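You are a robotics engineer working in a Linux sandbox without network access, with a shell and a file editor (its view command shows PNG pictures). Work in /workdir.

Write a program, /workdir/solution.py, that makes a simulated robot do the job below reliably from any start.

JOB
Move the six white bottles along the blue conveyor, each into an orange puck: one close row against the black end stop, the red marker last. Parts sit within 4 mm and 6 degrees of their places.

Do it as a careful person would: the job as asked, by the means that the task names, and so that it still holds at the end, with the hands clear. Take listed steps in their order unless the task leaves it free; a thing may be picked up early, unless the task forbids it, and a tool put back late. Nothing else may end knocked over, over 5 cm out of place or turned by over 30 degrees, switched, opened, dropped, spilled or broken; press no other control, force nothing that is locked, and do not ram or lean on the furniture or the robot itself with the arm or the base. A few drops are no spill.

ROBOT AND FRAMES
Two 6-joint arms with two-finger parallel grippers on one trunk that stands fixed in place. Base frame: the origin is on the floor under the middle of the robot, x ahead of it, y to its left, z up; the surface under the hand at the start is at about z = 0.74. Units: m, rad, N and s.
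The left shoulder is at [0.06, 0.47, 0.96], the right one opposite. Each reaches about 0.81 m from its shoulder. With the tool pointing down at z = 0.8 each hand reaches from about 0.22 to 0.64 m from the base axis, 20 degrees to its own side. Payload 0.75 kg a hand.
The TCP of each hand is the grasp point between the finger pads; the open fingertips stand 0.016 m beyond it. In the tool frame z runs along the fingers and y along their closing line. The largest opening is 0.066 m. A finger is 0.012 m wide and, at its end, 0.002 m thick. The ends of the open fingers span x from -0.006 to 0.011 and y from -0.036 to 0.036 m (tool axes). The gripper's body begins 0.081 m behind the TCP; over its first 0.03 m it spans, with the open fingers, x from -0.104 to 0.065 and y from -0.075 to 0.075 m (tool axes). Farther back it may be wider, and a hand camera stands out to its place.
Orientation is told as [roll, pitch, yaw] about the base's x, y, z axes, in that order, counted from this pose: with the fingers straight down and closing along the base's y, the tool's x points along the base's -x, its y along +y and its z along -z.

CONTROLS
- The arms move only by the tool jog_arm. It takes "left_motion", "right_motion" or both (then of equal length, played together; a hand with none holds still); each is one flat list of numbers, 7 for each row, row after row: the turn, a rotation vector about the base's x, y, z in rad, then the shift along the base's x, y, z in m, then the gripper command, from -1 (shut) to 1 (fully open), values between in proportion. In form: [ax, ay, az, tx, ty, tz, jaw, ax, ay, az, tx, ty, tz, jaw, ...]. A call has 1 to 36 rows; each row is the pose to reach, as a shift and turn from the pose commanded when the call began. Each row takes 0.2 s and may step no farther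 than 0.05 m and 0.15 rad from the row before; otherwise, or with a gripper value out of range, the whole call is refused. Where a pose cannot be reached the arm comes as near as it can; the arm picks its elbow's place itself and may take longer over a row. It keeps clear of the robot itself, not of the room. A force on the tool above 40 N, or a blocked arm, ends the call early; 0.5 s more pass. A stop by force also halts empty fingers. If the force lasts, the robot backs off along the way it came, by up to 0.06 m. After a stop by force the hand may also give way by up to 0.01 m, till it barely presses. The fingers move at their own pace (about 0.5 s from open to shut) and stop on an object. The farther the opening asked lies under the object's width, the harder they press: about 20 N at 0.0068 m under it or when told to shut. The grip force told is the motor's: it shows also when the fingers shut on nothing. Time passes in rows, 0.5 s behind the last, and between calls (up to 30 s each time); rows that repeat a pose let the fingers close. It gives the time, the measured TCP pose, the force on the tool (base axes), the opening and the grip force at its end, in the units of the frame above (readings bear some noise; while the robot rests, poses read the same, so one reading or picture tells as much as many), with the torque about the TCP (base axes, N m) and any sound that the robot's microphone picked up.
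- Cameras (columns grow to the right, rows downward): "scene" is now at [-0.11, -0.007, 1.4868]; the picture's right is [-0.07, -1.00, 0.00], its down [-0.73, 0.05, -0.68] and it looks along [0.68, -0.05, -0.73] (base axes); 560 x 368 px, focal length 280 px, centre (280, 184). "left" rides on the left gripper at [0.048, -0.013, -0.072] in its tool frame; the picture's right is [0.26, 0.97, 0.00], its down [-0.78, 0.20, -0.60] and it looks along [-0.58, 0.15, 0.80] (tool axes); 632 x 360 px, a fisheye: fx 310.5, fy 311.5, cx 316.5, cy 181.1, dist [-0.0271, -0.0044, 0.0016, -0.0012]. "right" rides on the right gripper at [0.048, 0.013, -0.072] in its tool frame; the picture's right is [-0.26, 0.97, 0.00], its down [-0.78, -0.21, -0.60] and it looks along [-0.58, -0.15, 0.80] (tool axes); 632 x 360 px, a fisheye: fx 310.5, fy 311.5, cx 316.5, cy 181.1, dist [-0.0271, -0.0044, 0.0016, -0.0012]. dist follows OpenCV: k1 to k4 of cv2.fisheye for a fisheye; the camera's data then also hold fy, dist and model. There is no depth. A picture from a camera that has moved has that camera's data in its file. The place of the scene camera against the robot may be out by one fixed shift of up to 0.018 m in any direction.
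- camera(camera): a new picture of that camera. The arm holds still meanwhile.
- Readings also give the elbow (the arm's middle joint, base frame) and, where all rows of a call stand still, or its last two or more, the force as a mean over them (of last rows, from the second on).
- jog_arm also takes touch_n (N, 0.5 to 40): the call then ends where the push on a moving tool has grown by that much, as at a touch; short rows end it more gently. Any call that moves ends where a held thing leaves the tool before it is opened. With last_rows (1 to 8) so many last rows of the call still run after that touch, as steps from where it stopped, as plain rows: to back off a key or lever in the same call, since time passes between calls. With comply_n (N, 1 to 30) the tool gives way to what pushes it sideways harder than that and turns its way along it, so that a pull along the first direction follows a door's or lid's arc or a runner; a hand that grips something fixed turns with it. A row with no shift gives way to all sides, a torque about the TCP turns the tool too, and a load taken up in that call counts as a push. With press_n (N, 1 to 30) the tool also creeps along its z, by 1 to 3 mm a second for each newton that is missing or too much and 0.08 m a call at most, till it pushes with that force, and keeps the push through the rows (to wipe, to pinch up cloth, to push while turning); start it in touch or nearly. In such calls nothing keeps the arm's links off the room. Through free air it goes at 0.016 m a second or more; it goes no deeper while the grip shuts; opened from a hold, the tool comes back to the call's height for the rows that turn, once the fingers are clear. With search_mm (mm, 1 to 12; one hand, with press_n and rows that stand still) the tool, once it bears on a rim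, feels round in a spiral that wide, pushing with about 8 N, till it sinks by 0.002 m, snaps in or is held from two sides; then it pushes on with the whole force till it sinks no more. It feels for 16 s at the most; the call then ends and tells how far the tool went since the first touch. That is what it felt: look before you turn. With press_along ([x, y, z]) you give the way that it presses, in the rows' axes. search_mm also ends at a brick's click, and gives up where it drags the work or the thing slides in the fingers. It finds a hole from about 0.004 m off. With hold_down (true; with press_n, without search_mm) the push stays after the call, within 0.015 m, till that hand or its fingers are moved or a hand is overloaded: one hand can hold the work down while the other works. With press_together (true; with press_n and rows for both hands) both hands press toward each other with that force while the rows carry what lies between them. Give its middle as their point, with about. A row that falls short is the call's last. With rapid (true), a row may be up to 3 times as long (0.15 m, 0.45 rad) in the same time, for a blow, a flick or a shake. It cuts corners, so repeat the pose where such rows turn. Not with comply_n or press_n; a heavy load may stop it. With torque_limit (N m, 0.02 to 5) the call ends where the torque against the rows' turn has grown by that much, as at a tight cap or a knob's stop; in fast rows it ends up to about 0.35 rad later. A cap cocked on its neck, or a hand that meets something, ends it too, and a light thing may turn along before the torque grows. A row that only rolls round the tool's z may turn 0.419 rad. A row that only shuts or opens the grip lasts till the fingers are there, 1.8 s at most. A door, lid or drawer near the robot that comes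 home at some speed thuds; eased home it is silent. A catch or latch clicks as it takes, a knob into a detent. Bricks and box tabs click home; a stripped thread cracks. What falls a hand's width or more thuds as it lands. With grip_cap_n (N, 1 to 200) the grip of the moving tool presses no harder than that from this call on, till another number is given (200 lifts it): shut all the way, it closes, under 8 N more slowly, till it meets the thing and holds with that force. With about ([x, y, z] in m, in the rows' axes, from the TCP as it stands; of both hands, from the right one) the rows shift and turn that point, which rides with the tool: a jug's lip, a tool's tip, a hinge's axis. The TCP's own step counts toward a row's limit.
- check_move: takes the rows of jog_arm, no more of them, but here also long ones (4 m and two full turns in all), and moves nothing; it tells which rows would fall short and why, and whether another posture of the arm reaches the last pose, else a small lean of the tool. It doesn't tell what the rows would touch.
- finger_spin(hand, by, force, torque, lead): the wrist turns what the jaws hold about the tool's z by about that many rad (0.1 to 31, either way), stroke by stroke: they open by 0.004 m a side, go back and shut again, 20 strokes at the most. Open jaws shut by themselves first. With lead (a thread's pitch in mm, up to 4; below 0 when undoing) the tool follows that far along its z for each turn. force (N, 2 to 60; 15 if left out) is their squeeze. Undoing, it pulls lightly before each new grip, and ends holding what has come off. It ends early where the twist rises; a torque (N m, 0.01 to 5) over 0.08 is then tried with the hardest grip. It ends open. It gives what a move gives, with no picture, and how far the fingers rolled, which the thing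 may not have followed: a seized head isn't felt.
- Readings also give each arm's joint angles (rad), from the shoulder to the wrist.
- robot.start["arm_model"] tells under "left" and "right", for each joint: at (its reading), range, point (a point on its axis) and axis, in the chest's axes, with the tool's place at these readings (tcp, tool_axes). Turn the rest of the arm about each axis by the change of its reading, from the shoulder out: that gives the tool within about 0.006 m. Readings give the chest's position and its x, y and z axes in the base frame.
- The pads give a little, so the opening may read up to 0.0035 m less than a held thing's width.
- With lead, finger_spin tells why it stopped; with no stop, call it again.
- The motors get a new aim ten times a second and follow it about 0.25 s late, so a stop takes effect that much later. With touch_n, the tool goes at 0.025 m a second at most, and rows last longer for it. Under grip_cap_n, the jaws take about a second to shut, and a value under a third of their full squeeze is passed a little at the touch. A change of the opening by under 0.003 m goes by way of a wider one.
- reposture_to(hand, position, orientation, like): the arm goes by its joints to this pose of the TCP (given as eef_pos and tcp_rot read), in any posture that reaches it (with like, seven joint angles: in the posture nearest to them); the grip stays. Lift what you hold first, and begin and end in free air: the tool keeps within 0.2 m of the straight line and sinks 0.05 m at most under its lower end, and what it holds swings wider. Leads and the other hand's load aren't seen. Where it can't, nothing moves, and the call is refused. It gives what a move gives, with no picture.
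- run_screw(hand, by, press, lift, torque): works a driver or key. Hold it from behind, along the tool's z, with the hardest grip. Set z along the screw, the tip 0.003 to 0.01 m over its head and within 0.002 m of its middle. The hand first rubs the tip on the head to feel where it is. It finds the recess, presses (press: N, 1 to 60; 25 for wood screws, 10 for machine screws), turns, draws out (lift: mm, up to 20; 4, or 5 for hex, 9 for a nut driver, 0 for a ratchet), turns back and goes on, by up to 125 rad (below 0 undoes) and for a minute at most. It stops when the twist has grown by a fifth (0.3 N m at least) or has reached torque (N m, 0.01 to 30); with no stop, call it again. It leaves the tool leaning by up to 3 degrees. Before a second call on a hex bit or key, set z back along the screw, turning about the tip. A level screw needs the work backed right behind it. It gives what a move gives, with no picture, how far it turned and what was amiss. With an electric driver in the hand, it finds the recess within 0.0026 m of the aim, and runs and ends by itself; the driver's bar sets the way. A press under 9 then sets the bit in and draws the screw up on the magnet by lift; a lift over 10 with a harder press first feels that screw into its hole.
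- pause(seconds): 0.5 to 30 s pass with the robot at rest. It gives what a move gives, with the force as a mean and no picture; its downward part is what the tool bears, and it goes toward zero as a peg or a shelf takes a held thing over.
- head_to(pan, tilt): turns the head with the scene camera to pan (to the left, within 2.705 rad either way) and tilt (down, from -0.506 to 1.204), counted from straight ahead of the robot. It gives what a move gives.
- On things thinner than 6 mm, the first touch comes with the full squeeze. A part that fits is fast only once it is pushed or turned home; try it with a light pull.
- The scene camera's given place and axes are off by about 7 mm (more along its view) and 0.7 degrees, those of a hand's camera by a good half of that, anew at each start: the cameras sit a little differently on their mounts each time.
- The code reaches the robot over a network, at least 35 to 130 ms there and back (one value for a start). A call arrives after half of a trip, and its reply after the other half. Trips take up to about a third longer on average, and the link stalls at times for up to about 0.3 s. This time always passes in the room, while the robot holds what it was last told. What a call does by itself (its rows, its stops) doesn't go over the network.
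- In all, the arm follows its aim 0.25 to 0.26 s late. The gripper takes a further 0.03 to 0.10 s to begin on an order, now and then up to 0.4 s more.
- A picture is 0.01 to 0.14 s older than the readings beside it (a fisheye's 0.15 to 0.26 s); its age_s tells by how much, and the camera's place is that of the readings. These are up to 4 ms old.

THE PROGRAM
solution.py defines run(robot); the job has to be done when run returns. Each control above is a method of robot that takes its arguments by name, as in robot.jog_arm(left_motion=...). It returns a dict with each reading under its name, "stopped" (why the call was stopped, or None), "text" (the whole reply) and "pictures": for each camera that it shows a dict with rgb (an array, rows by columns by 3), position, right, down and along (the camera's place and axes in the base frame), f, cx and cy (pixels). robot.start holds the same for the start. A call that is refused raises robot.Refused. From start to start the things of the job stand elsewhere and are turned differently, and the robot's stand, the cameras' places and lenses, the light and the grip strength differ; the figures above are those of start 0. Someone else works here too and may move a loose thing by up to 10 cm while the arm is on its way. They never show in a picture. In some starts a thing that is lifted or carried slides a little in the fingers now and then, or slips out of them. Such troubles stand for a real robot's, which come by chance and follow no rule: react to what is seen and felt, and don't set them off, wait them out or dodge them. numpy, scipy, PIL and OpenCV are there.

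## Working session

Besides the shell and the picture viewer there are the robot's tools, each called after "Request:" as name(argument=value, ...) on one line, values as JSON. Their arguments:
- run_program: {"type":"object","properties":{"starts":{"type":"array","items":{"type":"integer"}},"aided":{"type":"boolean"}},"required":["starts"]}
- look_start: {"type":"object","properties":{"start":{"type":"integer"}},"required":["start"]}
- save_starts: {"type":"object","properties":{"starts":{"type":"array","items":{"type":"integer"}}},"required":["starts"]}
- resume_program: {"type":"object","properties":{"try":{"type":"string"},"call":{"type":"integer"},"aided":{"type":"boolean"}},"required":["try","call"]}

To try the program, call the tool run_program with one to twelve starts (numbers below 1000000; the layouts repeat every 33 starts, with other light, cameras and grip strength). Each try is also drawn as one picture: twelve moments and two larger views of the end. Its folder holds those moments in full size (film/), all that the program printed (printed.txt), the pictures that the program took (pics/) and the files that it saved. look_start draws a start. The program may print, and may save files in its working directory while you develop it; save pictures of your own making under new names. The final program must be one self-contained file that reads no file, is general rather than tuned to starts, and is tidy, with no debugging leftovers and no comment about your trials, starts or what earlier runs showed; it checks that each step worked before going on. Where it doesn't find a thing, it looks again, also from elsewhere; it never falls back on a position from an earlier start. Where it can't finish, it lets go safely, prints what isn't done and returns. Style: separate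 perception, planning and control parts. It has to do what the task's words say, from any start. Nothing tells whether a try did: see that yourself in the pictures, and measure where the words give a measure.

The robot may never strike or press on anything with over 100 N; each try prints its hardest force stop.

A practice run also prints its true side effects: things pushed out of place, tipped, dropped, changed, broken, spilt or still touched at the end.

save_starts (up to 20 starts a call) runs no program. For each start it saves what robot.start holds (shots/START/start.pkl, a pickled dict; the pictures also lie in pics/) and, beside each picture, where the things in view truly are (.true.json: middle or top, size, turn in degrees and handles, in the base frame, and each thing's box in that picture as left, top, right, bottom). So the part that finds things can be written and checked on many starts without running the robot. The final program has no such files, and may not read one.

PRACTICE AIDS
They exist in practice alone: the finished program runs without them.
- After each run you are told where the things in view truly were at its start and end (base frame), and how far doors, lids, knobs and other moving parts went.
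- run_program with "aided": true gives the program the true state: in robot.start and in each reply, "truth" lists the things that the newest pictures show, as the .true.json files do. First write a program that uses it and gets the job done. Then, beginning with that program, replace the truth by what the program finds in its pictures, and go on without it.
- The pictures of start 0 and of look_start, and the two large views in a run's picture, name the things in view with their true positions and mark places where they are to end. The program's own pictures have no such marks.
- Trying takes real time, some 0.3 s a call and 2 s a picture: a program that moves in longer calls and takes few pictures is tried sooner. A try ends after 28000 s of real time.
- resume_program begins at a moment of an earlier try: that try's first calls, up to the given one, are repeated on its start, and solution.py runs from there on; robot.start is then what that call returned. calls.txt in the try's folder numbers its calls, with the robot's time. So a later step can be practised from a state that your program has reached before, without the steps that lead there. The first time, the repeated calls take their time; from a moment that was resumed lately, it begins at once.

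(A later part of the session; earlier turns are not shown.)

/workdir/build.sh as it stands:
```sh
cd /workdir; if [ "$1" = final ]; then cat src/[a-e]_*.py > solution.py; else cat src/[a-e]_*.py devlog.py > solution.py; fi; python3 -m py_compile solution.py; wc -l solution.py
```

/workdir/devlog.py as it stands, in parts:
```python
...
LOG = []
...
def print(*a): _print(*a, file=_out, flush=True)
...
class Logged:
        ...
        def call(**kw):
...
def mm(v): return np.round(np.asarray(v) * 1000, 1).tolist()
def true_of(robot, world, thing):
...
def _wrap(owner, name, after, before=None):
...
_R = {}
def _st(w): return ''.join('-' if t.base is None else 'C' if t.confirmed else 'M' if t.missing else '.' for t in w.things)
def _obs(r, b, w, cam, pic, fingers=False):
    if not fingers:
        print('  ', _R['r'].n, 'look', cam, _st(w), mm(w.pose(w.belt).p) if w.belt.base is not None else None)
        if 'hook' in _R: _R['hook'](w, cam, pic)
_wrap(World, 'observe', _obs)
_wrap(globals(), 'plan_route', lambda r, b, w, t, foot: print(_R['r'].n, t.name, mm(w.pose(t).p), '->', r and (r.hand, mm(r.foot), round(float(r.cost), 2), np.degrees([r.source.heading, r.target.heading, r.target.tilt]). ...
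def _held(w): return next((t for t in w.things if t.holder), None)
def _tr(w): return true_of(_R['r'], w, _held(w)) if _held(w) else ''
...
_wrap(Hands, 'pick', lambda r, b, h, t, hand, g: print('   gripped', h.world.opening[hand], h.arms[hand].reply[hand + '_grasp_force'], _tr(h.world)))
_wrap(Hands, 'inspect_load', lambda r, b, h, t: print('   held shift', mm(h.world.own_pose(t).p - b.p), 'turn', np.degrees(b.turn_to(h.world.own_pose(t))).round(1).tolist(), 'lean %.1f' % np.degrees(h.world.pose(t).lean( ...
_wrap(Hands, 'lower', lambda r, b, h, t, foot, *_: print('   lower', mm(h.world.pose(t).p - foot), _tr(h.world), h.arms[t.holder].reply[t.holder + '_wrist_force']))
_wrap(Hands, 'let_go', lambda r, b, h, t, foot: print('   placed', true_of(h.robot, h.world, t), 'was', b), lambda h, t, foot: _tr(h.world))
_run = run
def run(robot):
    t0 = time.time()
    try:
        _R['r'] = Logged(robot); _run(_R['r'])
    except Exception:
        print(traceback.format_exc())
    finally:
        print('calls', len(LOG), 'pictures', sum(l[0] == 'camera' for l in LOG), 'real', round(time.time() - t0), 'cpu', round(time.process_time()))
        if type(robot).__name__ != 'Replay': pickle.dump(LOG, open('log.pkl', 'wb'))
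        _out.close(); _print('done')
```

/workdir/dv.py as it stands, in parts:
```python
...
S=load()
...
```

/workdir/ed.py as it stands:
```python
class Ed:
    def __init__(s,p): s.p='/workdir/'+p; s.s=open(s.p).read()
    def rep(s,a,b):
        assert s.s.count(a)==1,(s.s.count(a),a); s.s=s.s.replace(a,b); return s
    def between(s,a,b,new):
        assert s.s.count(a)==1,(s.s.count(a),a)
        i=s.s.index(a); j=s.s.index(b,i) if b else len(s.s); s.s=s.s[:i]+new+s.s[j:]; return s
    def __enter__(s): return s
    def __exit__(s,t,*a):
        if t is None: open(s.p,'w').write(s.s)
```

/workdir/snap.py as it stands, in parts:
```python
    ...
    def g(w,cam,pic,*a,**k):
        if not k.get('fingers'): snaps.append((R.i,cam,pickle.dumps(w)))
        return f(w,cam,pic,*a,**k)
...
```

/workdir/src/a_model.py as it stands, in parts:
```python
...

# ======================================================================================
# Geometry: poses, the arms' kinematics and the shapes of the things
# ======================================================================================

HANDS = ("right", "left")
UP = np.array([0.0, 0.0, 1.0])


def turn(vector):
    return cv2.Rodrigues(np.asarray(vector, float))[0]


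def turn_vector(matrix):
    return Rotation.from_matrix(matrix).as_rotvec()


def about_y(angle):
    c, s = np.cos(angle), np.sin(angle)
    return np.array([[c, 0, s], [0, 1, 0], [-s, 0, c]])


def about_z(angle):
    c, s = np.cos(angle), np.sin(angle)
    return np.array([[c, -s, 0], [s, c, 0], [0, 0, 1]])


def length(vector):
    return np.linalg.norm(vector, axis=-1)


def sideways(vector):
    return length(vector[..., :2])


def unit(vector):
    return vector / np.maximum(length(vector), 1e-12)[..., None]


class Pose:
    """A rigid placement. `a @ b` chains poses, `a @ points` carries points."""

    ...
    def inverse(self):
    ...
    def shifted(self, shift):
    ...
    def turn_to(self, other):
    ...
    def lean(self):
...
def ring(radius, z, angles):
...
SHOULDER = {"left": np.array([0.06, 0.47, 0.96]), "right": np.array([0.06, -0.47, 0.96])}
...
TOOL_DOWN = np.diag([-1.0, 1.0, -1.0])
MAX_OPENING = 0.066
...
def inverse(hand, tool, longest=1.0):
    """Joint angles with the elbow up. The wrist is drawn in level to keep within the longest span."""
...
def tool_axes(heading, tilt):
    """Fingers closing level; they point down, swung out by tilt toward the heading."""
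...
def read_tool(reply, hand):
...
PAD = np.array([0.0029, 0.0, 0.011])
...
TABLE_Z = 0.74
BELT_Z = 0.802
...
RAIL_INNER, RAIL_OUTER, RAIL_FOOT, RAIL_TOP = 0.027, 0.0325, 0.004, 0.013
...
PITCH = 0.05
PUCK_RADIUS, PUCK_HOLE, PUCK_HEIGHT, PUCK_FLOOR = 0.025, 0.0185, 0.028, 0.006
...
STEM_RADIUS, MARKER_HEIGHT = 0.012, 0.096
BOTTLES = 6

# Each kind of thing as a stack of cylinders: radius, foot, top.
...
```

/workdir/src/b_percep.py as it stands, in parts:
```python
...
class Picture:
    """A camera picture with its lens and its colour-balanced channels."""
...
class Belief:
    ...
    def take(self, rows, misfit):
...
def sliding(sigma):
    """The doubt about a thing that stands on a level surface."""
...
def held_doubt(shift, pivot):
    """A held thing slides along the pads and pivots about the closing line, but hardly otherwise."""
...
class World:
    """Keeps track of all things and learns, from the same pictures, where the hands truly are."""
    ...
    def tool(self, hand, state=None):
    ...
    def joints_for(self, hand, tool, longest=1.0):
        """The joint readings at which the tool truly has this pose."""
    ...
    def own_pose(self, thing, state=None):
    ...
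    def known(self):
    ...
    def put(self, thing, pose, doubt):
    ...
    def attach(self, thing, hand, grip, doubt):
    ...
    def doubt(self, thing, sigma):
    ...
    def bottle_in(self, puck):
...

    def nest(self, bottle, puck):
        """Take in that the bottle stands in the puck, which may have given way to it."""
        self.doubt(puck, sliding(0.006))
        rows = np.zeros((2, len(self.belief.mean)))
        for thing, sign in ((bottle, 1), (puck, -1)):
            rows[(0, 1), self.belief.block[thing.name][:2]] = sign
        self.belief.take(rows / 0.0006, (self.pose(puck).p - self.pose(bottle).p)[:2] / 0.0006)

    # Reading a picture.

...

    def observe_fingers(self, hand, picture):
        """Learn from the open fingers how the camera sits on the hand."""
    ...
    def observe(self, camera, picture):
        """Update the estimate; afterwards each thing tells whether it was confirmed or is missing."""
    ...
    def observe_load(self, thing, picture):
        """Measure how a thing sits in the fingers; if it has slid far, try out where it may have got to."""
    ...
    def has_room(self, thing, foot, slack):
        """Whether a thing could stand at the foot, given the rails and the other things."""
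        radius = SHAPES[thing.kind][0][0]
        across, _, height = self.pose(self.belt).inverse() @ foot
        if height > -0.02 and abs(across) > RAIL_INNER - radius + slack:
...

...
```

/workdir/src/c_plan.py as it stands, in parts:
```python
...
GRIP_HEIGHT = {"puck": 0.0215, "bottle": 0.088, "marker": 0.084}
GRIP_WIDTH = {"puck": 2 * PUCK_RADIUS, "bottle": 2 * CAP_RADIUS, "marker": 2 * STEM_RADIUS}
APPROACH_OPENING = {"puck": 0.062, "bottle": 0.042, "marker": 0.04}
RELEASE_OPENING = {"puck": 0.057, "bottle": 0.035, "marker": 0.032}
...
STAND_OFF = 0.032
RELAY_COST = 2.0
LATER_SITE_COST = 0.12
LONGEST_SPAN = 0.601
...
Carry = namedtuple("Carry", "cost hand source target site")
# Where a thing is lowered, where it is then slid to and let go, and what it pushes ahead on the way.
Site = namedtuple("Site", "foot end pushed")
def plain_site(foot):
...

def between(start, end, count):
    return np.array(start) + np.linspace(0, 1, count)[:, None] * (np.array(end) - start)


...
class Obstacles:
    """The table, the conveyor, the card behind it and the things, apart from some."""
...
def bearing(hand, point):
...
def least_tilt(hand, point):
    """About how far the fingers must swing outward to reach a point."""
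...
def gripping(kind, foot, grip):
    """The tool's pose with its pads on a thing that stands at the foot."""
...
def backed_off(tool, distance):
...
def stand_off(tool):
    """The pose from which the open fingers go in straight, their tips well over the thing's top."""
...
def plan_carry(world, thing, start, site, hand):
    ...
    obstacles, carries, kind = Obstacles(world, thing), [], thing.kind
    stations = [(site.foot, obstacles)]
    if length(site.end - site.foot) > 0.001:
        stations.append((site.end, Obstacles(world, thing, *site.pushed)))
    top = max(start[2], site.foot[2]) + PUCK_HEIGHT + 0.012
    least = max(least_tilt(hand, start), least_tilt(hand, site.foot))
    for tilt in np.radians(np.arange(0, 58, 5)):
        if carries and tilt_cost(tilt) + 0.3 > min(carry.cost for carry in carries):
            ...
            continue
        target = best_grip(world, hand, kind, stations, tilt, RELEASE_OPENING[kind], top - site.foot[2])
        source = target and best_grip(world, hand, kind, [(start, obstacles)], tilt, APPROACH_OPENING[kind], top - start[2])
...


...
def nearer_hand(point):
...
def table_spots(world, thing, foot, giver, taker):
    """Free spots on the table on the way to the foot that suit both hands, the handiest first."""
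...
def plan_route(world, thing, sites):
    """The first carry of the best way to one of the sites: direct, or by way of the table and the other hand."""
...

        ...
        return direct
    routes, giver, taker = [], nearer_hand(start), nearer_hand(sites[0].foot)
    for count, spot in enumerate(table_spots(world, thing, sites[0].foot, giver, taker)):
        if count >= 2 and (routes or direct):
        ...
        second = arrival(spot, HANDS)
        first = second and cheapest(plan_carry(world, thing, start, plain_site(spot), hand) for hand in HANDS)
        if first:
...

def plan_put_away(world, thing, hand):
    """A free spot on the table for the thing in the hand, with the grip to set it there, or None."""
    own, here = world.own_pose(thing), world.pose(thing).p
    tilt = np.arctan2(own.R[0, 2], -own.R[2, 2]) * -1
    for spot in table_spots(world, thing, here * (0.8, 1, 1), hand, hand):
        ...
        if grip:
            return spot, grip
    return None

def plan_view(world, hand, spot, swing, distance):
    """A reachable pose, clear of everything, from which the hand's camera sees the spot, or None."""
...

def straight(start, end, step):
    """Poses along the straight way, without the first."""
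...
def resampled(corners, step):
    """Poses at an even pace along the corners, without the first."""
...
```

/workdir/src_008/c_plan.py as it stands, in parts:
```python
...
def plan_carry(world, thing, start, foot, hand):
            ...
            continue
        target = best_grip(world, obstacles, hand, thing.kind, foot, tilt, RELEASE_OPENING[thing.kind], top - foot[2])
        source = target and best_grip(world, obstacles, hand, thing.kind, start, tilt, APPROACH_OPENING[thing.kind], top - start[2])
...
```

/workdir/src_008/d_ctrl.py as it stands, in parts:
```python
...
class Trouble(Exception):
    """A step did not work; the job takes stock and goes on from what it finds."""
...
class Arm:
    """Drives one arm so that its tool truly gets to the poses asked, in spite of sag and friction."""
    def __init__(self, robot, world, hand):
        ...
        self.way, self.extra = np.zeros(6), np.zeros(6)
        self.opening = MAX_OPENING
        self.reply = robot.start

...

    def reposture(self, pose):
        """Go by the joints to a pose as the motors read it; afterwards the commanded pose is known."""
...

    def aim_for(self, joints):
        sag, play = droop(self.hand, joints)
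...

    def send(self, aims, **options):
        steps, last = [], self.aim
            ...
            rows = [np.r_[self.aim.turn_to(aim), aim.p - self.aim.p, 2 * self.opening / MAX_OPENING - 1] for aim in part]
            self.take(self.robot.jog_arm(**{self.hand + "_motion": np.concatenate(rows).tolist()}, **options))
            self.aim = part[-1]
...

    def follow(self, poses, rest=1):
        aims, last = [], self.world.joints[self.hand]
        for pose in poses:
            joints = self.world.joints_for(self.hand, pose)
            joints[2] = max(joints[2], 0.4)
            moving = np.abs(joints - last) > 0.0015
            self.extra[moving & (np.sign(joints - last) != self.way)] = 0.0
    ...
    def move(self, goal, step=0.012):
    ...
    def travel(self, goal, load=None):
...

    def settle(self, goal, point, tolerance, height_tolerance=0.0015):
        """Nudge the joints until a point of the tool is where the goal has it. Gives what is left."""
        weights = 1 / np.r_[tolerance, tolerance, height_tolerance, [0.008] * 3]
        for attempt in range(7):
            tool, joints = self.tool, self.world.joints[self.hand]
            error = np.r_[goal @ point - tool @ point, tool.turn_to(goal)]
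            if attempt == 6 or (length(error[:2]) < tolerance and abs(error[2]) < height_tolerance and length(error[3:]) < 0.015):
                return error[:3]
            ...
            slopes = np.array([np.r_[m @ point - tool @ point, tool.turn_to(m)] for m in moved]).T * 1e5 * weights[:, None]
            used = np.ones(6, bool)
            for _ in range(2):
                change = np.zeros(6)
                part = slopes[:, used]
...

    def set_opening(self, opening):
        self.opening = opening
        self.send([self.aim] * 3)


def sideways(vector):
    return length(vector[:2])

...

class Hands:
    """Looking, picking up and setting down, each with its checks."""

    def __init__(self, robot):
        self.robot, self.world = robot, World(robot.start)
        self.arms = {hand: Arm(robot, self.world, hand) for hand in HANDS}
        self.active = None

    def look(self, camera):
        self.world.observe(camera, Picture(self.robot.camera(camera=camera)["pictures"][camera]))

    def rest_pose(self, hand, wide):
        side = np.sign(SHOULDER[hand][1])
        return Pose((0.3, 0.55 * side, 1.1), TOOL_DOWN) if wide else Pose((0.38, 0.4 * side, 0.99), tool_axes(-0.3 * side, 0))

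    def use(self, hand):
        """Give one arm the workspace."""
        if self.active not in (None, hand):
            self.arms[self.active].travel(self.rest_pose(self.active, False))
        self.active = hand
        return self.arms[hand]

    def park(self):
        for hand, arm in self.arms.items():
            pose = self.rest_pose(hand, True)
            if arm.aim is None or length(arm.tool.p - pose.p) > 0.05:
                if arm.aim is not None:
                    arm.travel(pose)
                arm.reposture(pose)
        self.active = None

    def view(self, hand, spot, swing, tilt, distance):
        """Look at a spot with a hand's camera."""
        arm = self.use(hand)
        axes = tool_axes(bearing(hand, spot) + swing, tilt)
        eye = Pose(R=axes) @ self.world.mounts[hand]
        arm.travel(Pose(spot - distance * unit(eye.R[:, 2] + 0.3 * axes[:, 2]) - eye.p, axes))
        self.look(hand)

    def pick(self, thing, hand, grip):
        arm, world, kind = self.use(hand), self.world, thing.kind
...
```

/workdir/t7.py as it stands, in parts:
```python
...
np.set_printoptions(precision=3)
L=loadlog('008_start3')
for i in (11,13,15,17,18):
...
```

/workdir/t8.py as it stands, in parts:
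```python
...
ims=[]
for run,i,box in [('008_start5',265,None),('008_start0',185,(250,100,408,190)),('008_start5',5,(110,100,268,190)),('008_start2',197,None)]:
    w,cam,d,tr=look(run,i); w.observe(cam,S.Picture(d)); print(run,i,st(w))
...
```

```bash
cd /workdir; python3 - <<'E'
from ed import Ed
with Ed('src/b_percep.py') as e:
    e.between("    def nest(self","    # Reading a picture",'''    def place_on(self, anchor, point):
        """A function that gives a point of the anchor, as the estimate of that improves."""
        return lambda: self.pose(anchor) @ point

    def lane(self, point):
        """A point in the belt's frame: across, upstream of the stop, and up."""
        return self.pose(self.belt).inverse() @ point

    def nest(self, bottle, puck):
        """Take in that the bottle stands in the puck, which has gone along with it."""
        self.doubt(puck, sliding(0.03))
        rows = np.zeros((2, len(self.belief.mean)))
        for thing, sign in ((bottle, 1), (puck, -1)):
            rows[(0, 1), self.belief.block[thing.name][:2]] = sign
        self.belief.take(rows / 0.0006, (self.pose(puck).p - self.pose(bottle).p)[:2] / 0.0006)

    def push_row(self, row, foot):
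        """Take in that something has been slid to the foot, pushing the row ahead of it."""
        along = max(self.lane(foot)[1], slot(len(row)))
        for puck in reversed(row):
            along -= PITCH
            excess = self.lane(self.pose(puck).p)[1] - along
            if excess < 0.0012:
                return
            for thing in filter(None, (puck, self.bottle_in(puck))):
                self.belief.mean[self.belief.block[thing.name][:3]] -= excess * self.pose(self.belt).R[:, 1]
                self.doubt(thing, sliding(0.001 + 0.05 * excess))

''')
    e.rep("across, _, height = self.pose(self.belt).inverse() @ foot","across, _, height = self.lane(foot)")
with Ed('src/a_model.py') as e:
    e.rep('''BOTTLES = 6
''','''BOTTLES = 6
''')
    e.s+='''

def slot(index):
    """How far upstream of the stop the middle of a piece of the close row lies."""
    return PUCK_RADIUS + index * PITCH
'''
with Ed('src/c_plan.py') as e:
    e.between("# Where a thing is lowered","def between(",'''# A site: functions for where a thing is lowered and where it is then slid to, the height of the rim
# that it has to pass, the puck that takes it, and the row that it pushes ahead.
Site = namedtuple("Site", "foot end rim puck pushed")


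def table_site(spot):
    return Site(lambda: spot, lambda: spot, 0.0, None, [])


def row_sites(world, row):
    """Sites for the next piece of the row: in its slot, or short of it where the hand needs the room."""
    own = slot(len(row))
    free = world.lane(world.pose(row[-1]).p)[1] + PITCH + 0.005 if row else own + 0.009
    return [Site(world.place_on(world.belt, (0.0, max(free, own + short + 0.003), 0.0)),
                 world.place_on(world.belt, (0.0, own + short, 0.0)), RAIL_TOP, None, row)
            for short in (-NUDGE, 0.01, 0.02, 0.03, 0.045)]


def puck_site(world, row, puck):
    """A bottle goes into the puck and draws it up to the row."""
    index = row.index(puck)
    return Site(world.place_on(puck, UP * PUCK_FLOOR), world.place_on(world.belt, (0.0, slot(index) - NUDGE, PUCK_FLOOR)),
                PUCK_HEIGHT - PUCK_FLOOR, puck, row[:index])


''')
    e.rep("RELAY_COST = 2.0\n","NUDGE = 0.002\nRELAY_COST = 2.0\n")
    e.rep('''    stations = [(site.foot, obstacles)]
    if length(site.end - site.foot) > 0.001:
        stations.append((site.end, Obstacles(world, thing, *site.pushed)))
    top = max(start[2], site.foot[2]) + PUCK_HEIGHT + 0.012
    least = max(least_tilt(hand, start), least_tilt(hand, site.foot))
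''','''    foot, end = site.foot(), site.end()
    stations = [(foot, obstacles)]
    if site.rim:
        ahead = [puck for puck in site.pushed if length(world.pose(puck).p - end) < PITCH - 0.006]
        stations.append((end, Obstacles(world, thing, *ahead)))
    top = max(start[2], foot[2]) + PUCK_HEIGHT + 0.012
    least = max(least_tilt(hand, start), least_tilt(hand, foot))
''')
    e.rep("top - site.foot[2])","top - foot[2])")
    e.rep("nearer_hand(sites[0].foot)","nearer_hand(sites[0].foot())")
    e.rep("table_spots(world, thing, sites[0].foot, giver","table_spots(world, thing, sites[0].foot(), giver")
    e.rep("plain_site(spot)","table_site(spot)")
    e.rep("tilt = np.arctan2(own.R[0, 2], -own.R[2, 2]) * -1","tilt = np.arctan2(-own.R[0, 2], -own.R[2, 2])")
    e.rep("            return spot, grip\n","            return table_site(spot), grip\n")
with Ed('src/d_ctrl.py') as e:
    e.between("    def reposture(self","    def aim_for",'''    def call(self, control, **arguments):
        try:
            self.take(getattr(self.robot, control)(**arguments))
        except self.robot.Refused as refusal:
            raise Trouble(f"a move of the {self.hand} arm was refused: {refusal}") from None
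        if self.reply["stopped"]:
            self.reset(read_tool(self.reply, self.hand))
            raise Trouble(f"the {self.hand} arm {self.reply['stopped']}")

    def reset(self, aim):
        self.aim, self.way, self.extra = aim, np.zeros(6), np.zeros(6)

    def reposture(self, pose):
        """Go by the joints to a pose as the motors read it; afterwards the commanded pose is known."""
        angles = Rotation.from_matrix(pose.R @ TOOL_DOWN).as_euler("xyz")
        self.call("reposture_to", hand=self.hand, position=pose.p.tolist(), orientation=angles.tolist(),
                  like=np.insert(inverse(self.hand, pose), 2, 0.0).tolist())
        self.reset(pose)

''')
    e.between("            self.take(self.robot.jog_arm(","    def follow(",'''            self.call("jog_arm", **{self.hand + "_motion": np.concatenate(rows).tolist()})
            self.aim = part[-1]

''')
    e.rep("def send(self, aims, **options):","def send(self, aims):")
    e.rep('''            joints = self.world.joints_for(self.hand, pose)
            joints[2] = max(joints[2], 0.4)
''','''            joints = self.world.joints_for(self.hand, pose, LONGEST_SPAN)
''')
    e.rep("def settle(self, goal, point, tolerance, height_tolerance=0.0015):","def settle(self, goal, point, tolerance, height_tolerance):")
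    e.rep("[0.008] * 3]\n        for attempt in range(7):","[0.01] * 3]\n        for attempt in range(6):")
    e.rep("if attempt == 6 or (length(error[:2]) < tolerance and abs(error[2]) < height_tolerance and length(error[3:]) < 0.015):",
          "if attempt == 5 or (sideways(error[:3]) < tolerance and abs(error[2]) < height_tolerance and length(error[3:]) < 0.02):")
    e.rep('''            used = np.ones(6, bool)
''','''            used = np.ones(6, bool)
            used[1] = abs(error[2]) > height_tolerance or attempt > 2
''')
    e.between("def sideways(vector)",None,'''class Hands:
    """Looking, picking up and setting down, each with its checks."""

    def __init__(self, robot):
        self.robot, self.world = robot, World(robot.start)
        self.arms = {hand: Arm(robot, self.world, hand) for hand in HANDS}
        self.active = None

    def picture(self, camera):
        return Picture(self.robot.camera(camera=camera)["pictures"][camera])

    def look(self, camera):
        self.world.observe(camera, self.picture(camera))

    def use(self, hand):
        """Give one arm the workspace."""
        if self.active not in (None, hand):
            self.arms[self.active].travel(rest_pose(self.active))
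        self.active = hand
        return self.arms[hand]

    def park(self):
        """Take both arms out of the scene camera's view."""
        for hand in sorted(HANDS, key=lambda hand: hand != self.active):
            arm, pose = self.arms[hand], park_pose(hand)
            if arm.aim is None or self.world.belt.base is None:
                arm.reposture(pose)
            elif length(arm.tool.p - pose.p) > 0.05:
                self.active = hand
                arm.travel(pose)
        self.active = None

    def overview(self, pan=0.0, tilt=0.8):
        self.park()
        self.robot.head_to(pan=pan, tilt=tilt)
        self.robot.pause(seconds=0.5)
        self.look("scene")

    def view(self, hand, spot, swing, distance):
        """Look at a spot with a hand's camera, if that can get there."""
        pose = plan_view(self.world, hand, spot, swing, distance)
        if pose:
            self.use(hand).travel(pose)
            self.look(hand)

    def watch(self):
        """Look with the active hand until nothing in view moves any more."""
        world = self.world
        for _ in range(4):
            before = {thing: world.pose(thing).p for thing in world.standing()}
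            self.robot.pause(seconds=0.5)
            self.look(self.active)
            if all(thing in before and length(world.pose(thing).p - before[thing]) < 0.002 for thing in world.standing()):
                return

    def pick(self, thing, hand, grip):
        arm, world, kind = self.use(hand), self.world, thing.kind
        arm.opening = arm.free_opening = APPROACH_OPENING[kind]
        expected = world.pose(thing).p
        arm.travel(stand_off(gripping(kind, expected, grip)))
        self.look(hand)
        standing = world.pose(thing)
        if not thing.confirmed or length(standing.p - expected) > 0.009:
            world.doubt(thing, sliding(0.005))
            raise Trouble(f"{thing.name} is not where it was")
        goal = gripping(kind, standing.p, grip)
        arm.follow(resampled([arm.tool, backed_off(goal, 0.026), goal], 0.009))
        if length(goal @ PAD - arm.tool @ PAD) > 0.007 or length(arm.settle(goal, PAD, 0.0014, 0.002)) > 0.004:
            world.doubt(thing, sliding(0.005))
            raise Trouble(f"the fingers did not get round {thing.name}")
        arm.set_opening(0.0)
        if not arm.holds(thing):
            world.doubt(thing, sliding(0.01))
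            raise Trouble(f"the fingers missed {thing.name}")
        own = arm.tool.inverse() @ standing
        own = own.shifted((0, -(own @ (UP * GRIP_HEIGHT[kind]))[1], 0))
        world.attach(thing, hand, own, held_doubt(0.001, 0.01) + (0, 0.0002, 0, 0.005, 0, 0.005))

    def holding(self, thing, foot, grip):
        """The tool's pose at which the held thing stands upright at the foot."""
        own, axes = self.world.own_pose(thing), tool_axes(grip.heading, grip.tilt)
        axes = turn(np.cross(axes @ own.R[:, 2], UP)) @ axes
        return Pose(foot - axes @ own.p, axes)

    def hover(self, thing, site, grip):
        """Take the held thing over its site, and measure both."""
        arm, world = self.arms[thing.holder], self.world
        for _ in range(3):
            arm.travel(self.holding(thing, site.foot() + UP * (site.rim + 0.013), grip), thing)
            if not arm.holds(thing):
                raise Trouble(f"{thing.name} has left the fingers")
            world.observe_load(thing, self.picture(arm.hand))
            if not thing.confirmed:
                continue
            if (site.puck and site.puck.missing) or not world.has_room(thing, site.foot(), 0.003):
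                raise Trouble(f"the place for {thing.name} has changed")
            pose = world.pose(thing)
            if sideways(pose.p - site.foot()) < 0.007 and pose.lean() < 0.09:
                return
        raise Trouble(f"{thing.name} sits badly in the fingers")

    def lower(self, thing, foot, grip, step):
        """Take the held thing's foot to a point; gives by how much it stays above it."""
        self.arms[thing.holder].move(self.holding(thing, foot, grip), step)
        return self.world.pose(thing).p[2] - foot[2]

    def thread(self, thing, site, grip):
        """Bring the held thing's foot in below the rim round its site."""
        arm = self.arms[thing.holder]
        for offset in [np.zeros(3)] * 2 + list(ring(0.0018, 0.0, np.radians([0, 180, 90, 270]))):
            self.hover(thing, site, grip)
            goal = self.holding(thing, site.foot() + offset + UP * (site.rim + 0.004), grip)
            arm.move(goal, 0.005)
            arm.settle(goal, self.world.own_pose(thing).p, 0.001, 0.003)
            if self.lower(thing, site.foot() + offset + UP * (site.rim - 0.008), grip, 0.003) < 0.004:
                return
        raise Trouble(f"{thing.name} does not go in")

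    def set_down(self, thing, site, grip):
        """Lower the held thing at the site, slide it home, let go, draw back and see that it stands."""
        arm, world = self.arms[thing.holder], self.world
        if site.rim:
            self.thread(thing, site, grip)
            way = [site.foot() + UP * 0.003, site.end() + UP * 0.003]
            arm.follow(resampled([arm.tool] + [self.holding(thing, foot, grip) for foot in way], 0.004))
        else:
            self.hover(thing, site, grip)
            self.lower(thing, site.foot() + UP * 0.003, grip, 0.005)
        floor = site.end()[2]
        arm.move(arm.tool.shifted(UP * (floor - world.pose(thing).p[2] - 0.002)), 0.006)
        here = world.pose(thing).p
        if here[2] > floor + 0.008:
            raise Trouble(f"{thing.name} rests on something")
        arm.free_opening = RELEASE_OPENING[thing.kind]
        arm.set_opening(arm.free_opening)
        world.put(thing, Pose((*here[:2], floor)), sliding(0.002))
        world.push_row(site.pushed, here)
        if site.puck:
            world.nest(thing, site.puck)
        arm.move(stand_off(arm.tool))
        self.look(arm.hand)
        if not thing.confirmed:
            world.doubt(thing, sliding(0.005))
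            raise Trouble(f"{thing.name} is not seen where it was set down")

    def get_clear(self):
        """Back the active hand away from whatever it has met, and see how things stand."""
        arm, world, load = self.arms[self.active], self.world, self.world.load()
        self.robot.pause(seconds=0.5)
        arm.set_opening(arm.opening)
        if load and arm.holds(load):
            arm.move(arm.tool.shifted(UP * 0.02))
            return
        if load:
            foot = world.pose(load).p
            world.put(load, Pose((*foot[:2], BELT_Z if abs(world.lane(foot)[0]) < RAIL_INNER else TABLE_Z)), sliding(0.02))
            load.missing = True
        arm.set_opening(max(arm.free_opening, world.opening[arm.hand]))
        arm.move(backed_off(arm.tool, 0.035))
        self.watch()

    def put_away(self):
        """Stand the held thing on a free spot of the table."""
        load = self.world.load()
        plan = plan_put_away(self.world, load, load.holder)
        if plan is None:
            raise Trouble(f"there is no room to set {load.name} down")
        self.set_down(load, *plan)
''')
    e.rep("        self.opening = MAX_OPENING\n","        self.opening = self.free_opening = MAX_OPENING\n")
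    e.rep('''    def set_opening(self, opening):
        self.opening = opening
        self.send([self.aim] * 3)
''','''    def set_opening(self, opening):
        self.opening = min(opening, MAX_OPENING)
        self.send([self.aim] * 3)

    def holds(self, thing):
        return abs(self.world.opening[self.hand] + 0.001 - GRIP_WIDTH[thing.kind]) < 0.004
''')
with Ed('src/c_plan.py') as e:
    e.rep("def straight(start",'''def rest_pose(hand):
    side = np.sign(SHOULDER[hand][1])
    return Pose((0.38, 0.4 * side, 0.99), tool_axes(-0.3 * side, 0.0))


def park_pose(hand):
    return Pose((0.3, 0.55 * np.sign(SHOULDER[hand][1]), 1.1), TOOL_DOWN)


def straight(start''')
open('src/e_job.py','w').write('''

# ======================================================================================
# The job
# ======================================================================================

BATCH = 3
PLACE_TOLERANCE = 0.0026
MAX_TROUBLES = 25
MAX_CORRECTIONS = 4
HEAD_POSES = ((0.0, 0.8), (0.0, 0.95), (0.25, 0.7), (-0.25, 0.7))


class Job:
    """Decides each next carry from how things stand, so that it can go on after any trouble."""

    def __init__(self, robot):
        self.robot, self.hands = robot, Hands(robot)
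        self.world = self.hands.world
        self.corrections = 0
        self.checked = False

    def lane(self, thing):
        return self.world.lane(self.world.pose(thing).p)

    def on_belt(self, things):
        standing = [thing for thing in self.world.standing() if thing in things and self.lane(thing)[2] > -0.02]
        return sorted(standing, key=lambda thing: self.lane(thing)[1])

    def row(self):
        """The pucks that stand in line behind the stop."""
        pucks = self.on_belt(self.world.pucks)
        return [puck for index, puck in enumerate(pucks) if self.lane(puck)[1] < slot(index) + 0.07]

    def lost(self):
        return [thing for thing in self.world.things if thing.base is None or thing.missing]

    def misplacement(self, thing, index):
        return sideways(self.lane(thing) - (0.0, slot(index), 0.0))

    # Looking.

    def survey(self):
        hands, world = self.hands, self.world
        for pan, tilt in HEAD_POSES:
            if world.belt.base is None:
                hands.overview(pan, tilt)
        if world.belt.base is None:
            raise Trouble("the conveyor is not to be seen")
        belt = world.pose(world.belt)
        middle = np.array([belt.p[0] - 0.13, 0.0, TABLE_Z])
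        hands.view("left", belt @ (-0.03, 0.66, 0.0), 0.5, 0.24)
        hands.view("left", middle + (0, 0.08, 0), -0.4, 0.28)
        hands.view("right", middle + (0, 0.04, 0), 0.4, 0.28)
        hands.view("right", belt @ (0.0, 0.03, 0.0), -1.2, 0.2)

    def search(self):
        """Look for whatever is unaccounted for, from more and more places."""
        hands, world = self.hands, self.world
        belt = world.pose(world.belt)
        last_seen = [(world.pose(thing).p, swing, 0.26) for thing in self.lost() if thing.base is not None for swing in (0.5, -0.7)]
        lane = [(belt @ (0.0, along, 0.03), 0.0, 0.24) for along in (0.75, 0.55, 0.3, 0.1)]
        table = [(belt @ (-0.17, along, TABLE_Z - BELT_Z), 0.0, 0.3) for along in (0.0, 0.2, 0.4, 0.6, 0.8)]
        for view in last_seen + [None] + lane + table:
            if not self.lost():
                return
            if view:
                hands.view(nearer_hand(view[0]), *view)
            else:
                hands.overview()

    def check_row(self):
        """Measure the finished row afresh."""
        world = self.world
        for thing in self.on_belt(world.things):
            world.doubt(thing, sliding(0.001))
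        for index in (5.5, 3.5, 1.5, 0):
            self.hands.view("right", world.pose(world.belt) @ (0.0, slot(index), 0.04), -0.3, 0.17)
        self.checked = True

    # Carrying.

    def bring(self, thing, sites):
        """Carry a thing to one of the sites, or half way for the other hand."""
        carry = plan_route(self.world, thing, sites)
        if carry is None:
            raise Trouble(f"{thing.name} is out of reach")
        self.checked = False
        self.hands.pick(thing, carry.hand, carry.source)
        self.hands.set_down(thing, carry.site, carry.target)

    def spare(self, things, used):
        """The next of these things to take: from the table if one is there, and as near the stop as may be."""
        free = [thing for thing in self.world.standing() if thing in things and thing not in used]
        if not free:
            raise Trouble(f"a {things[0].kind} is not to be found")
        start = SHOULDER["right"]
        return min(free, key=lambda thing: length(self.world.pose(thing).p - start) + (self.lane(thing)[2] > -0.02))

    def step(self):
        """Do the next piece of the job, three pucks and three bottles at a time. False once none is left."""
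        world, row = self.world, self.row()
        bottles = [world.bottle_in(puck) for puck in row]
        empty = [puck for puck, bottle in zip(row, bottles) if not bottle]
        if len(row) < min(BOTTLES, (len(row) - len(empty)) // BATCH * BATCH + BATCH):
            self.bring(self.spare(world.pucks, row), row_sites(world, row))
        elif empty:
            self.bring(self.spare(world.bottles, bottles), [puck_site(world, row, empty[0])])
        elif not self.on_belt([world.marker]) or self.misplacement(world.marker, BOTTLES) > 0.02:
            self.bring(self.spare([world.marker], []), row_sites(world, row)[:1])
        elif not self.checked:
            self.check_row()
        else:
            return self.correct(row, bottles)
        return True

    def correct(self, row, bottles):
        """Close the first gap in the finished row. False if there is none, or no use in trying again."""
        world = self.world
        loose = [index for index, thing in enumerate(row + [world.marker]) if self.lane(thing)[1] - slot(index) > PLACE_TOLERANCE]
        if not loose or self.corrections == MAX_CORRECTIONS:
            return False
        self.corrections += 1
        if loose[0] < BOTTLES and self.corrections > 1:
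            self.bring(bottles[loose[0]], [puck_site(world, row, row[loose[0]])])
        else:
            self.bring(world.marker, row_sites(world, row)[:1])
        return True

    def recover(self):
        if self.hands.active:
            self.hands.get_clear()
        if self.world.load():
            self.hands.put_away()

    def work(self):
        surveyed, troubled = False, False
        for _ in range(MAX_TROUBLES):
            try:
                if troubled:
                    self.recover()
                if not surveyed:
                    self.survey()
                    surveyed = True
                self.search()
                while self.step():
                    self.search()
                return
            except Trouble as trouble:
                print(f"Trouble: {trouble}")
                troubled = True

    def run(self):
        for hand in HANDS:
            self.world.observe_fingers(hand, Picture(self.robot.start["pictures"][hand]))
        self.work()
        self.hands.park()


def run(robot):
    Job(robot).run()
''')
with Ed('devlog.py') as e:
    e.between("def _obs(","_wrap(World, 'observe'",'''def _obs(r, b, w, cam, pic):
    print('  ', _R['r'].n, 'look', cam, _st(w), mm(w.pose(w.belt).p[:2]) if w.belt.base is not None else None)
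''')
    e.rep("lambda r, b, w, t, foot: print(_R['r'].n, t.name, mm(w.pose(t).p), '->', r and (r.hand, mm(r.foot),","lambda r, b, w, t, foot: print(_R['r'].n, t.name, mm(w.pose(t).p), '->', r and (r.hand, mm(r.site.foot()), mm(r.site.end())[1],")
    e.between("_wrap(Hands, 'inspect_load'","_wrap(Hands, 'lower'",'''_wrap(World, 'observe_load', lambda r, b, w, t, pic: print('   held', t.confirmed, 'shift', mm(w.own_pose(t).p - b.p), 'turn', np.degrees(b.turn_to(w.own_pose(t))).round(1).tolist(), 'lean %.1f' % np.degrees(w.pose(t).lean()), _tr(w)), lambda w, t, pic: w.own_pose(t))
''')
    e.between("_wrap(Hands, 'let_go'","_run = run",'''_wrap(Hands, 'set_down', lambda r, b, h, t, *_: print('   placed', true_of(h.robot, h.world, t)))
_wrap(Job, 'check_row', lambda r, b, j: print('   ROW', [mm(j.lane(t)[:2] - (0, slot(k))) for k, t in enumerate(j.row() + [j.world.marker])], [mm(j.lane(t)[:2] - (0, slot(k))) for k, t in enumerate(j.on_belt(j.world.bottles))]))
''')
    e.rep("print('calls', len(LOG),","print('sim', next(l[2]['time_s'] for l in LOG[::-1] if isinstance(l[2], dict) and 'time_s' in l[2]), 'calls', len(LOG),")
E
sed -i "s/if not k.get('fingers'): snaps/snaps/" snap.py; sh build.sh; cat t4.py
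```

```text
1734 solution.py
from dv import *
L=pickle.load(open('runs/004_start2/log.pkl','rb')); d=L[0]['r']
for dx,dy in ((0,0),(0,-0.1),(0.05,0.05),(0.05,0.1)):
  w=S.World(d)
  for h in S.HANDS: w.observe(h,S.Picture(d['pictures'][h]),fingers=True)
  for e in L[1:5]:
    w.note(e['r']); w.observe(e['kind'],S.Picture(e['p']['pictures'][e['kind']]))
  for t in w.things+[w.belt]: t.base=t.base.shifted((dx,dy,0)); t.pivot=t.base.p
  j=S.Job.__new__(S.Job); j.world=w
  def bring(thing,foot,fin):
    t0=time.time(); c=S.plan_route(w,thing,foot); print(thing.name,w.pose(thing).p*1000,c and (c.hand,c.foot*1000,round(float(c.cost),2),np.degrees([c.source.heading,c.target.heading,c.target.tilt])),'%.1f'%(time.time()-t0))
    w.put(thing,S.Pose(c.foot-([0,0.0025,0] if thing.kind!='bottle' else [0,0,0])),S.sliding(0.001))
  j.bring=bring; print(w.pose(w.belt).p)
  for i in range(30):
    if not j.step(): break
```

```bash
cd /workdir; cat > t4.py <<'E'
from dv import *
for run,dx,dy in [a for k,a in enumerate((('008_start0',0,0),('008_start0',0.05,0),('008_start2',0,0.1),('008_start6',0,0),('008_start3',0,0),('008_start2',0,0))) if k%2==int(sys.argv[1])]:
  w,cam,d,tr=look(run,14)
  for t in w.things+[w.belt]:
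    p=w.pose(t).shifted((dx,dy,0)); w.put(t,p,S.sliding(0.001))
  j=S.Job.__new__(S.Job); j.world=w; j.checked=False; j.corrections=0
  class H:
    def view(s,hand,spot,swing,dist):
        p=S.plan_view(w,hand,spot,swing,dist)
        out.append('V%s'%(None if p is None else (round(np.degrees(np.arccos(-p.R[2,2]))),round(np.degrees(np.arctan2(-p.R[1,0],-p.R[0,0])-S.bearing(hand,spot))),round(p.p[2]*1000)),))
  j.hands=H(); out=[]
  def bring(thing,sites):
    t0=time.time(); c=S.plan_route(w,thing,sites)
    if c is None: out.append('FAIL '+thing.name); raise StopIteration
    e=c.site.end()
    out.append('%s%s %s%s %.1f %s%s'%(thing.kind[0],thing.name[-1],c.hand[0],'T' if not c.site.rim else '%+.0f'%((w.lane(e)[1]-S.slot(len(c.site.pushed)))*1000),c.cost,np.degrees([c.source.heading,c.target.heading,c.target.tilt]).round().astype(int).tolist(),' %.0fs'%(time.time()-t0) if time.time()-t0>2 else ''))
    if c.site.rim and w.lane(e)[1]<S.slot(len(c.site.pushed)): e=e+(0,0.002,0)
    w.put(thing,S.Pose(e),S.sliding(0.001)); w.push_row(c.site.pushed,e)
    if c.site.puck: w.nest(thing,c.site.puck)
  j.bring=bring; print(w.pose(w.belt).p*1000); j.survey()
  try:
    for i in range(40):
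      if not j.step(): break
  except StopIteration: pass
  print(' | '.join(out))
E
python3 t4.py 0 > /tmp/a1.txt 2>&1 & python3 t4.py 1; wait; cat /tmp/a1.txt
```

```text
[ 623.8 -494.4  801.9]
V(0, 29, 940) | V(0, -23, 914) | V(10, 23, 897) | V(0, -69, 905) | p4 r+20 0.4 [25, 32, 0] | p1 r-2 0.4 [36, -42, 5] | p2 r-2 0.6 [47, 51, 0] | b4 r-2 1.5 [32, -30, 55] | b3 lT 1.5 [-55, -70, 30] | b3 r-2 0.0 [53, 5, 0] | b1 lT 1.3 [-51, -70, 25] | b1 r-2 0.0 [56, 0, 5] | p3 r+10 0.6 [23, -34, 25] | p6 r-2 0.4 [36, -39, 15] | p5 r+10 0.5 [48, -35, 20] | b2 lT 1.1 [-37, -56, 15] | b2 r-2 0.0 [52, 5, 5] | b5 lT 1.1 [-2, -57, 10] | b5 r-2 0.1 [53, 0, 10] | b6 lT 1.2 [-17, -49, 15] | b6 r-2 0.1 [50, 5, 15] | mr r-2 0.3 [61, -1, 25] | V(10, -17, 968) | V(0, -13, 969) | V(0, -17, 969) | V(0, -17, 974)
[ 617.6 -294.4  802. ]
V(0, 29, 941) | V(0, -23, 914) | V(10, 23, 897) | V(10, -69, 896) | p2 r+20 0.4 [35, -28, 10] | p5 r+30 0.9 [10, -33, 25] | p4 r+45 1.1 [54, 42, 25] | b5 lT 1.2 [-43, -54, 15] | b5 r-2 0.1 [52, 22, 10] | b3 lT 1.3 [-8, -51, 10] | b3 r-2 0.2 [55, 7, 20] | b2 lT 1.5 [-3, -50, 5] | b2 r-2 0.4 [56, 62, 30] | p6 r+45 1.3 [26, 6, 35] | p1 l+45 2.5 [-67, -51, 50] | p3 l+10 1.2 [8, -38, 45] | b1 lT 1.7 [-8, -46, 5] | b1 r-2 0.7 [52, 53, 30] | b6 lT 2.2 [-3, -44, 0] | b6 r-2 1.2 [56, 66, 40] | b4 l-2 1.2 [-27, -41, 50] | mr l-2 0.8 [-79, -38, 40] | V(40, -17, 951) | V(20, -17, 964) | V(10, -17, 967) | V(10, -17, 962)
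[ 566.2 -393.1  802. ]
V(0, 29, 940) | V(0, -23, 913) | V(0, 23, 914) | V(0, -69, 905) | p2 r-2 0.7 [45, 82, 0] | p5 r-2 0.6 [21, 57, 0] | p4 r-2 0.6 [50, 52, 0] | b2 lT 1.1 [-33, -56, 10] | b2 r-2 0.0 [53, 11, 0] | b1 lT 1.1 [-39, -56, 10] | b1 r-2 0.0 [53, 7, 0] | b5 lT 1.1 [-34, -56, 10] | b5 r-2 0.0 [53, 32, 0] | p1 r+10 0.7 [63, -42, 20] | p6 r-2 0.6 [11, -38, 25] | p3 r+20 0.6 [55, -3, 25] | b3 lT 1.1 [-29, -55, 0] | b3 r-2 0.1 [58, 47, 10] | b6 lT 1.1 [-14, -55, 0] | b6 r-2 0.0 [58, 41, 10] | b4 lT 1.2 [-8, -51, 0] | b4 r-2 0.2 [57, 56, 20] | mr l-2 1.2 [-66, -47, 50] | V(10, -17, 967) | V(0, -17, 974) | V(0, -17, 969) | V(0, -17, 974)
[ 573.8 -494.4  801.9]
V(0, 29, 940) | V(0, -23, 914) | V(0, 23, 914) | V(0, -69, 905) | p4 r+20 0.4 [28, 33, 0] | p1 r-2 0.4 [40, -42, 5] | p2 r-2 0.6 [52, 52, 0] | b4 r-2 1.0 [45, -30, 45] | b3 r-2 1.5 [58, -24, 55] | b1 lT 1.1 [-33, -58, 10] | b1 r-2 0.0 [60, 1, 0] | p3 r+10 0.7 [58, -42, 15] | p6 r-2 0.4 [39, 43, 0] | p5 r+10 0.5 [52, -33, 10] | b2 lT 1.1 [-39, -57, 10] | b2 r-2 0.0 [53, 6, 0] | b5 lT 1.0 [-34, -58, 5] | b5 r-2 0.0 [55, 31, 0] | b6 lT 1.0 [-19, -58, 5] | b6 r-2 0.0 [55, 37, 5] | mr r-2 0.2 [65, 1, 20] | V(0, -17, 974) | V(0, -17, 969) | V(0, -17, 969) | V(0, -17, 974)
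[ 566.2 -293.1  802. ]
V(0, 29, 940) | V(0, -23, 913) | V(0, 23, 914) | V(0, -69, 905) | p2 r-2 0.7 [53, 83, 0] | p5 r-2 0.6 [20, 57, 0] | p4 r+10 0.3 [56, 42, 5] | b2 lT 1.0 [-25, -60, 0] | b2 r-2 0.0 [61, 22, 0] | b1 lT 1.0 [-30, -60, 0] | b1 r-2 0.0 [61, 36, 0] | b5 lT 1.1 [-24, -60, 0] | b5 r-2 0.0 [61, 42, 10] | p6 r+10 1.0 [18, -34, 35] | p1 r+30 0.7 [67, 41, 25] | p3 l-2 0.8 [3, -42, 35] | b3 lT 1.1 [1, -52, 0] | b3 r-2 0.1 [58, 45, 15] | b6 l-2 1.2 [27, -47, 50] | b4 l-2 0.8 [-27, -44, 40] | mr l-2 0.5 [-56, -41, 30] | V(30, -17, 959) | V(10, -17, 967) | V(0, -17, 974) | V(0, -17, 969)
[ 623.8 -345.7  801.9]
V(0, 29, 940) | V(0, -23, 914) | V(10, 23, 897) | V(0, -69, 905) | p1 r-2 0.7 [28, 86, 0] | p4 r+10 0.4 [59, 41, 5] | p5 r+20 0.7 [6, -34, 25] | b4 lT 1.2 [-47, -59, 20] | b4 r-2 0.0 [51, 15, 5] | b2 lT 1.2 [-33, -59, 10] | b2 r-2 0.1 [54, 40, 10] | b6 lT 1.3 [-38, -51, 10] | b6 r-2 0.2 [59, 6, 20] | p2 r+10 0.9 [17, -31, 35] | p6 r+30 1.4 [43, 4, 45] | p3 l+45 1.8 [13, -31, 50] | b3 lT 1.3 [-3, -49, 5] | b3 r-2 0.3 [56, -1, 25] | b1 lT 1.6 [2, -45, 0] | b1 r-2 0.6 [57, 4, 35] | b5 lT 2.2 [-3, -41, 0] | b5 r-2 1.2 [34, 8, 50] | mr l-2 1.2 [-1, -41, 50] | V(30, -17, 959) | V(20, -17, 964) | V(10, -17, 968) | V(0, -17, 969)
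```

```bash
cd /workdir; sed -i 's/LATER_SITE_COST = 0.12/LATER_SITE_COST = 0.4/' src/c_plan.py; sh build.sh
```

```text
1734 solution.py
```

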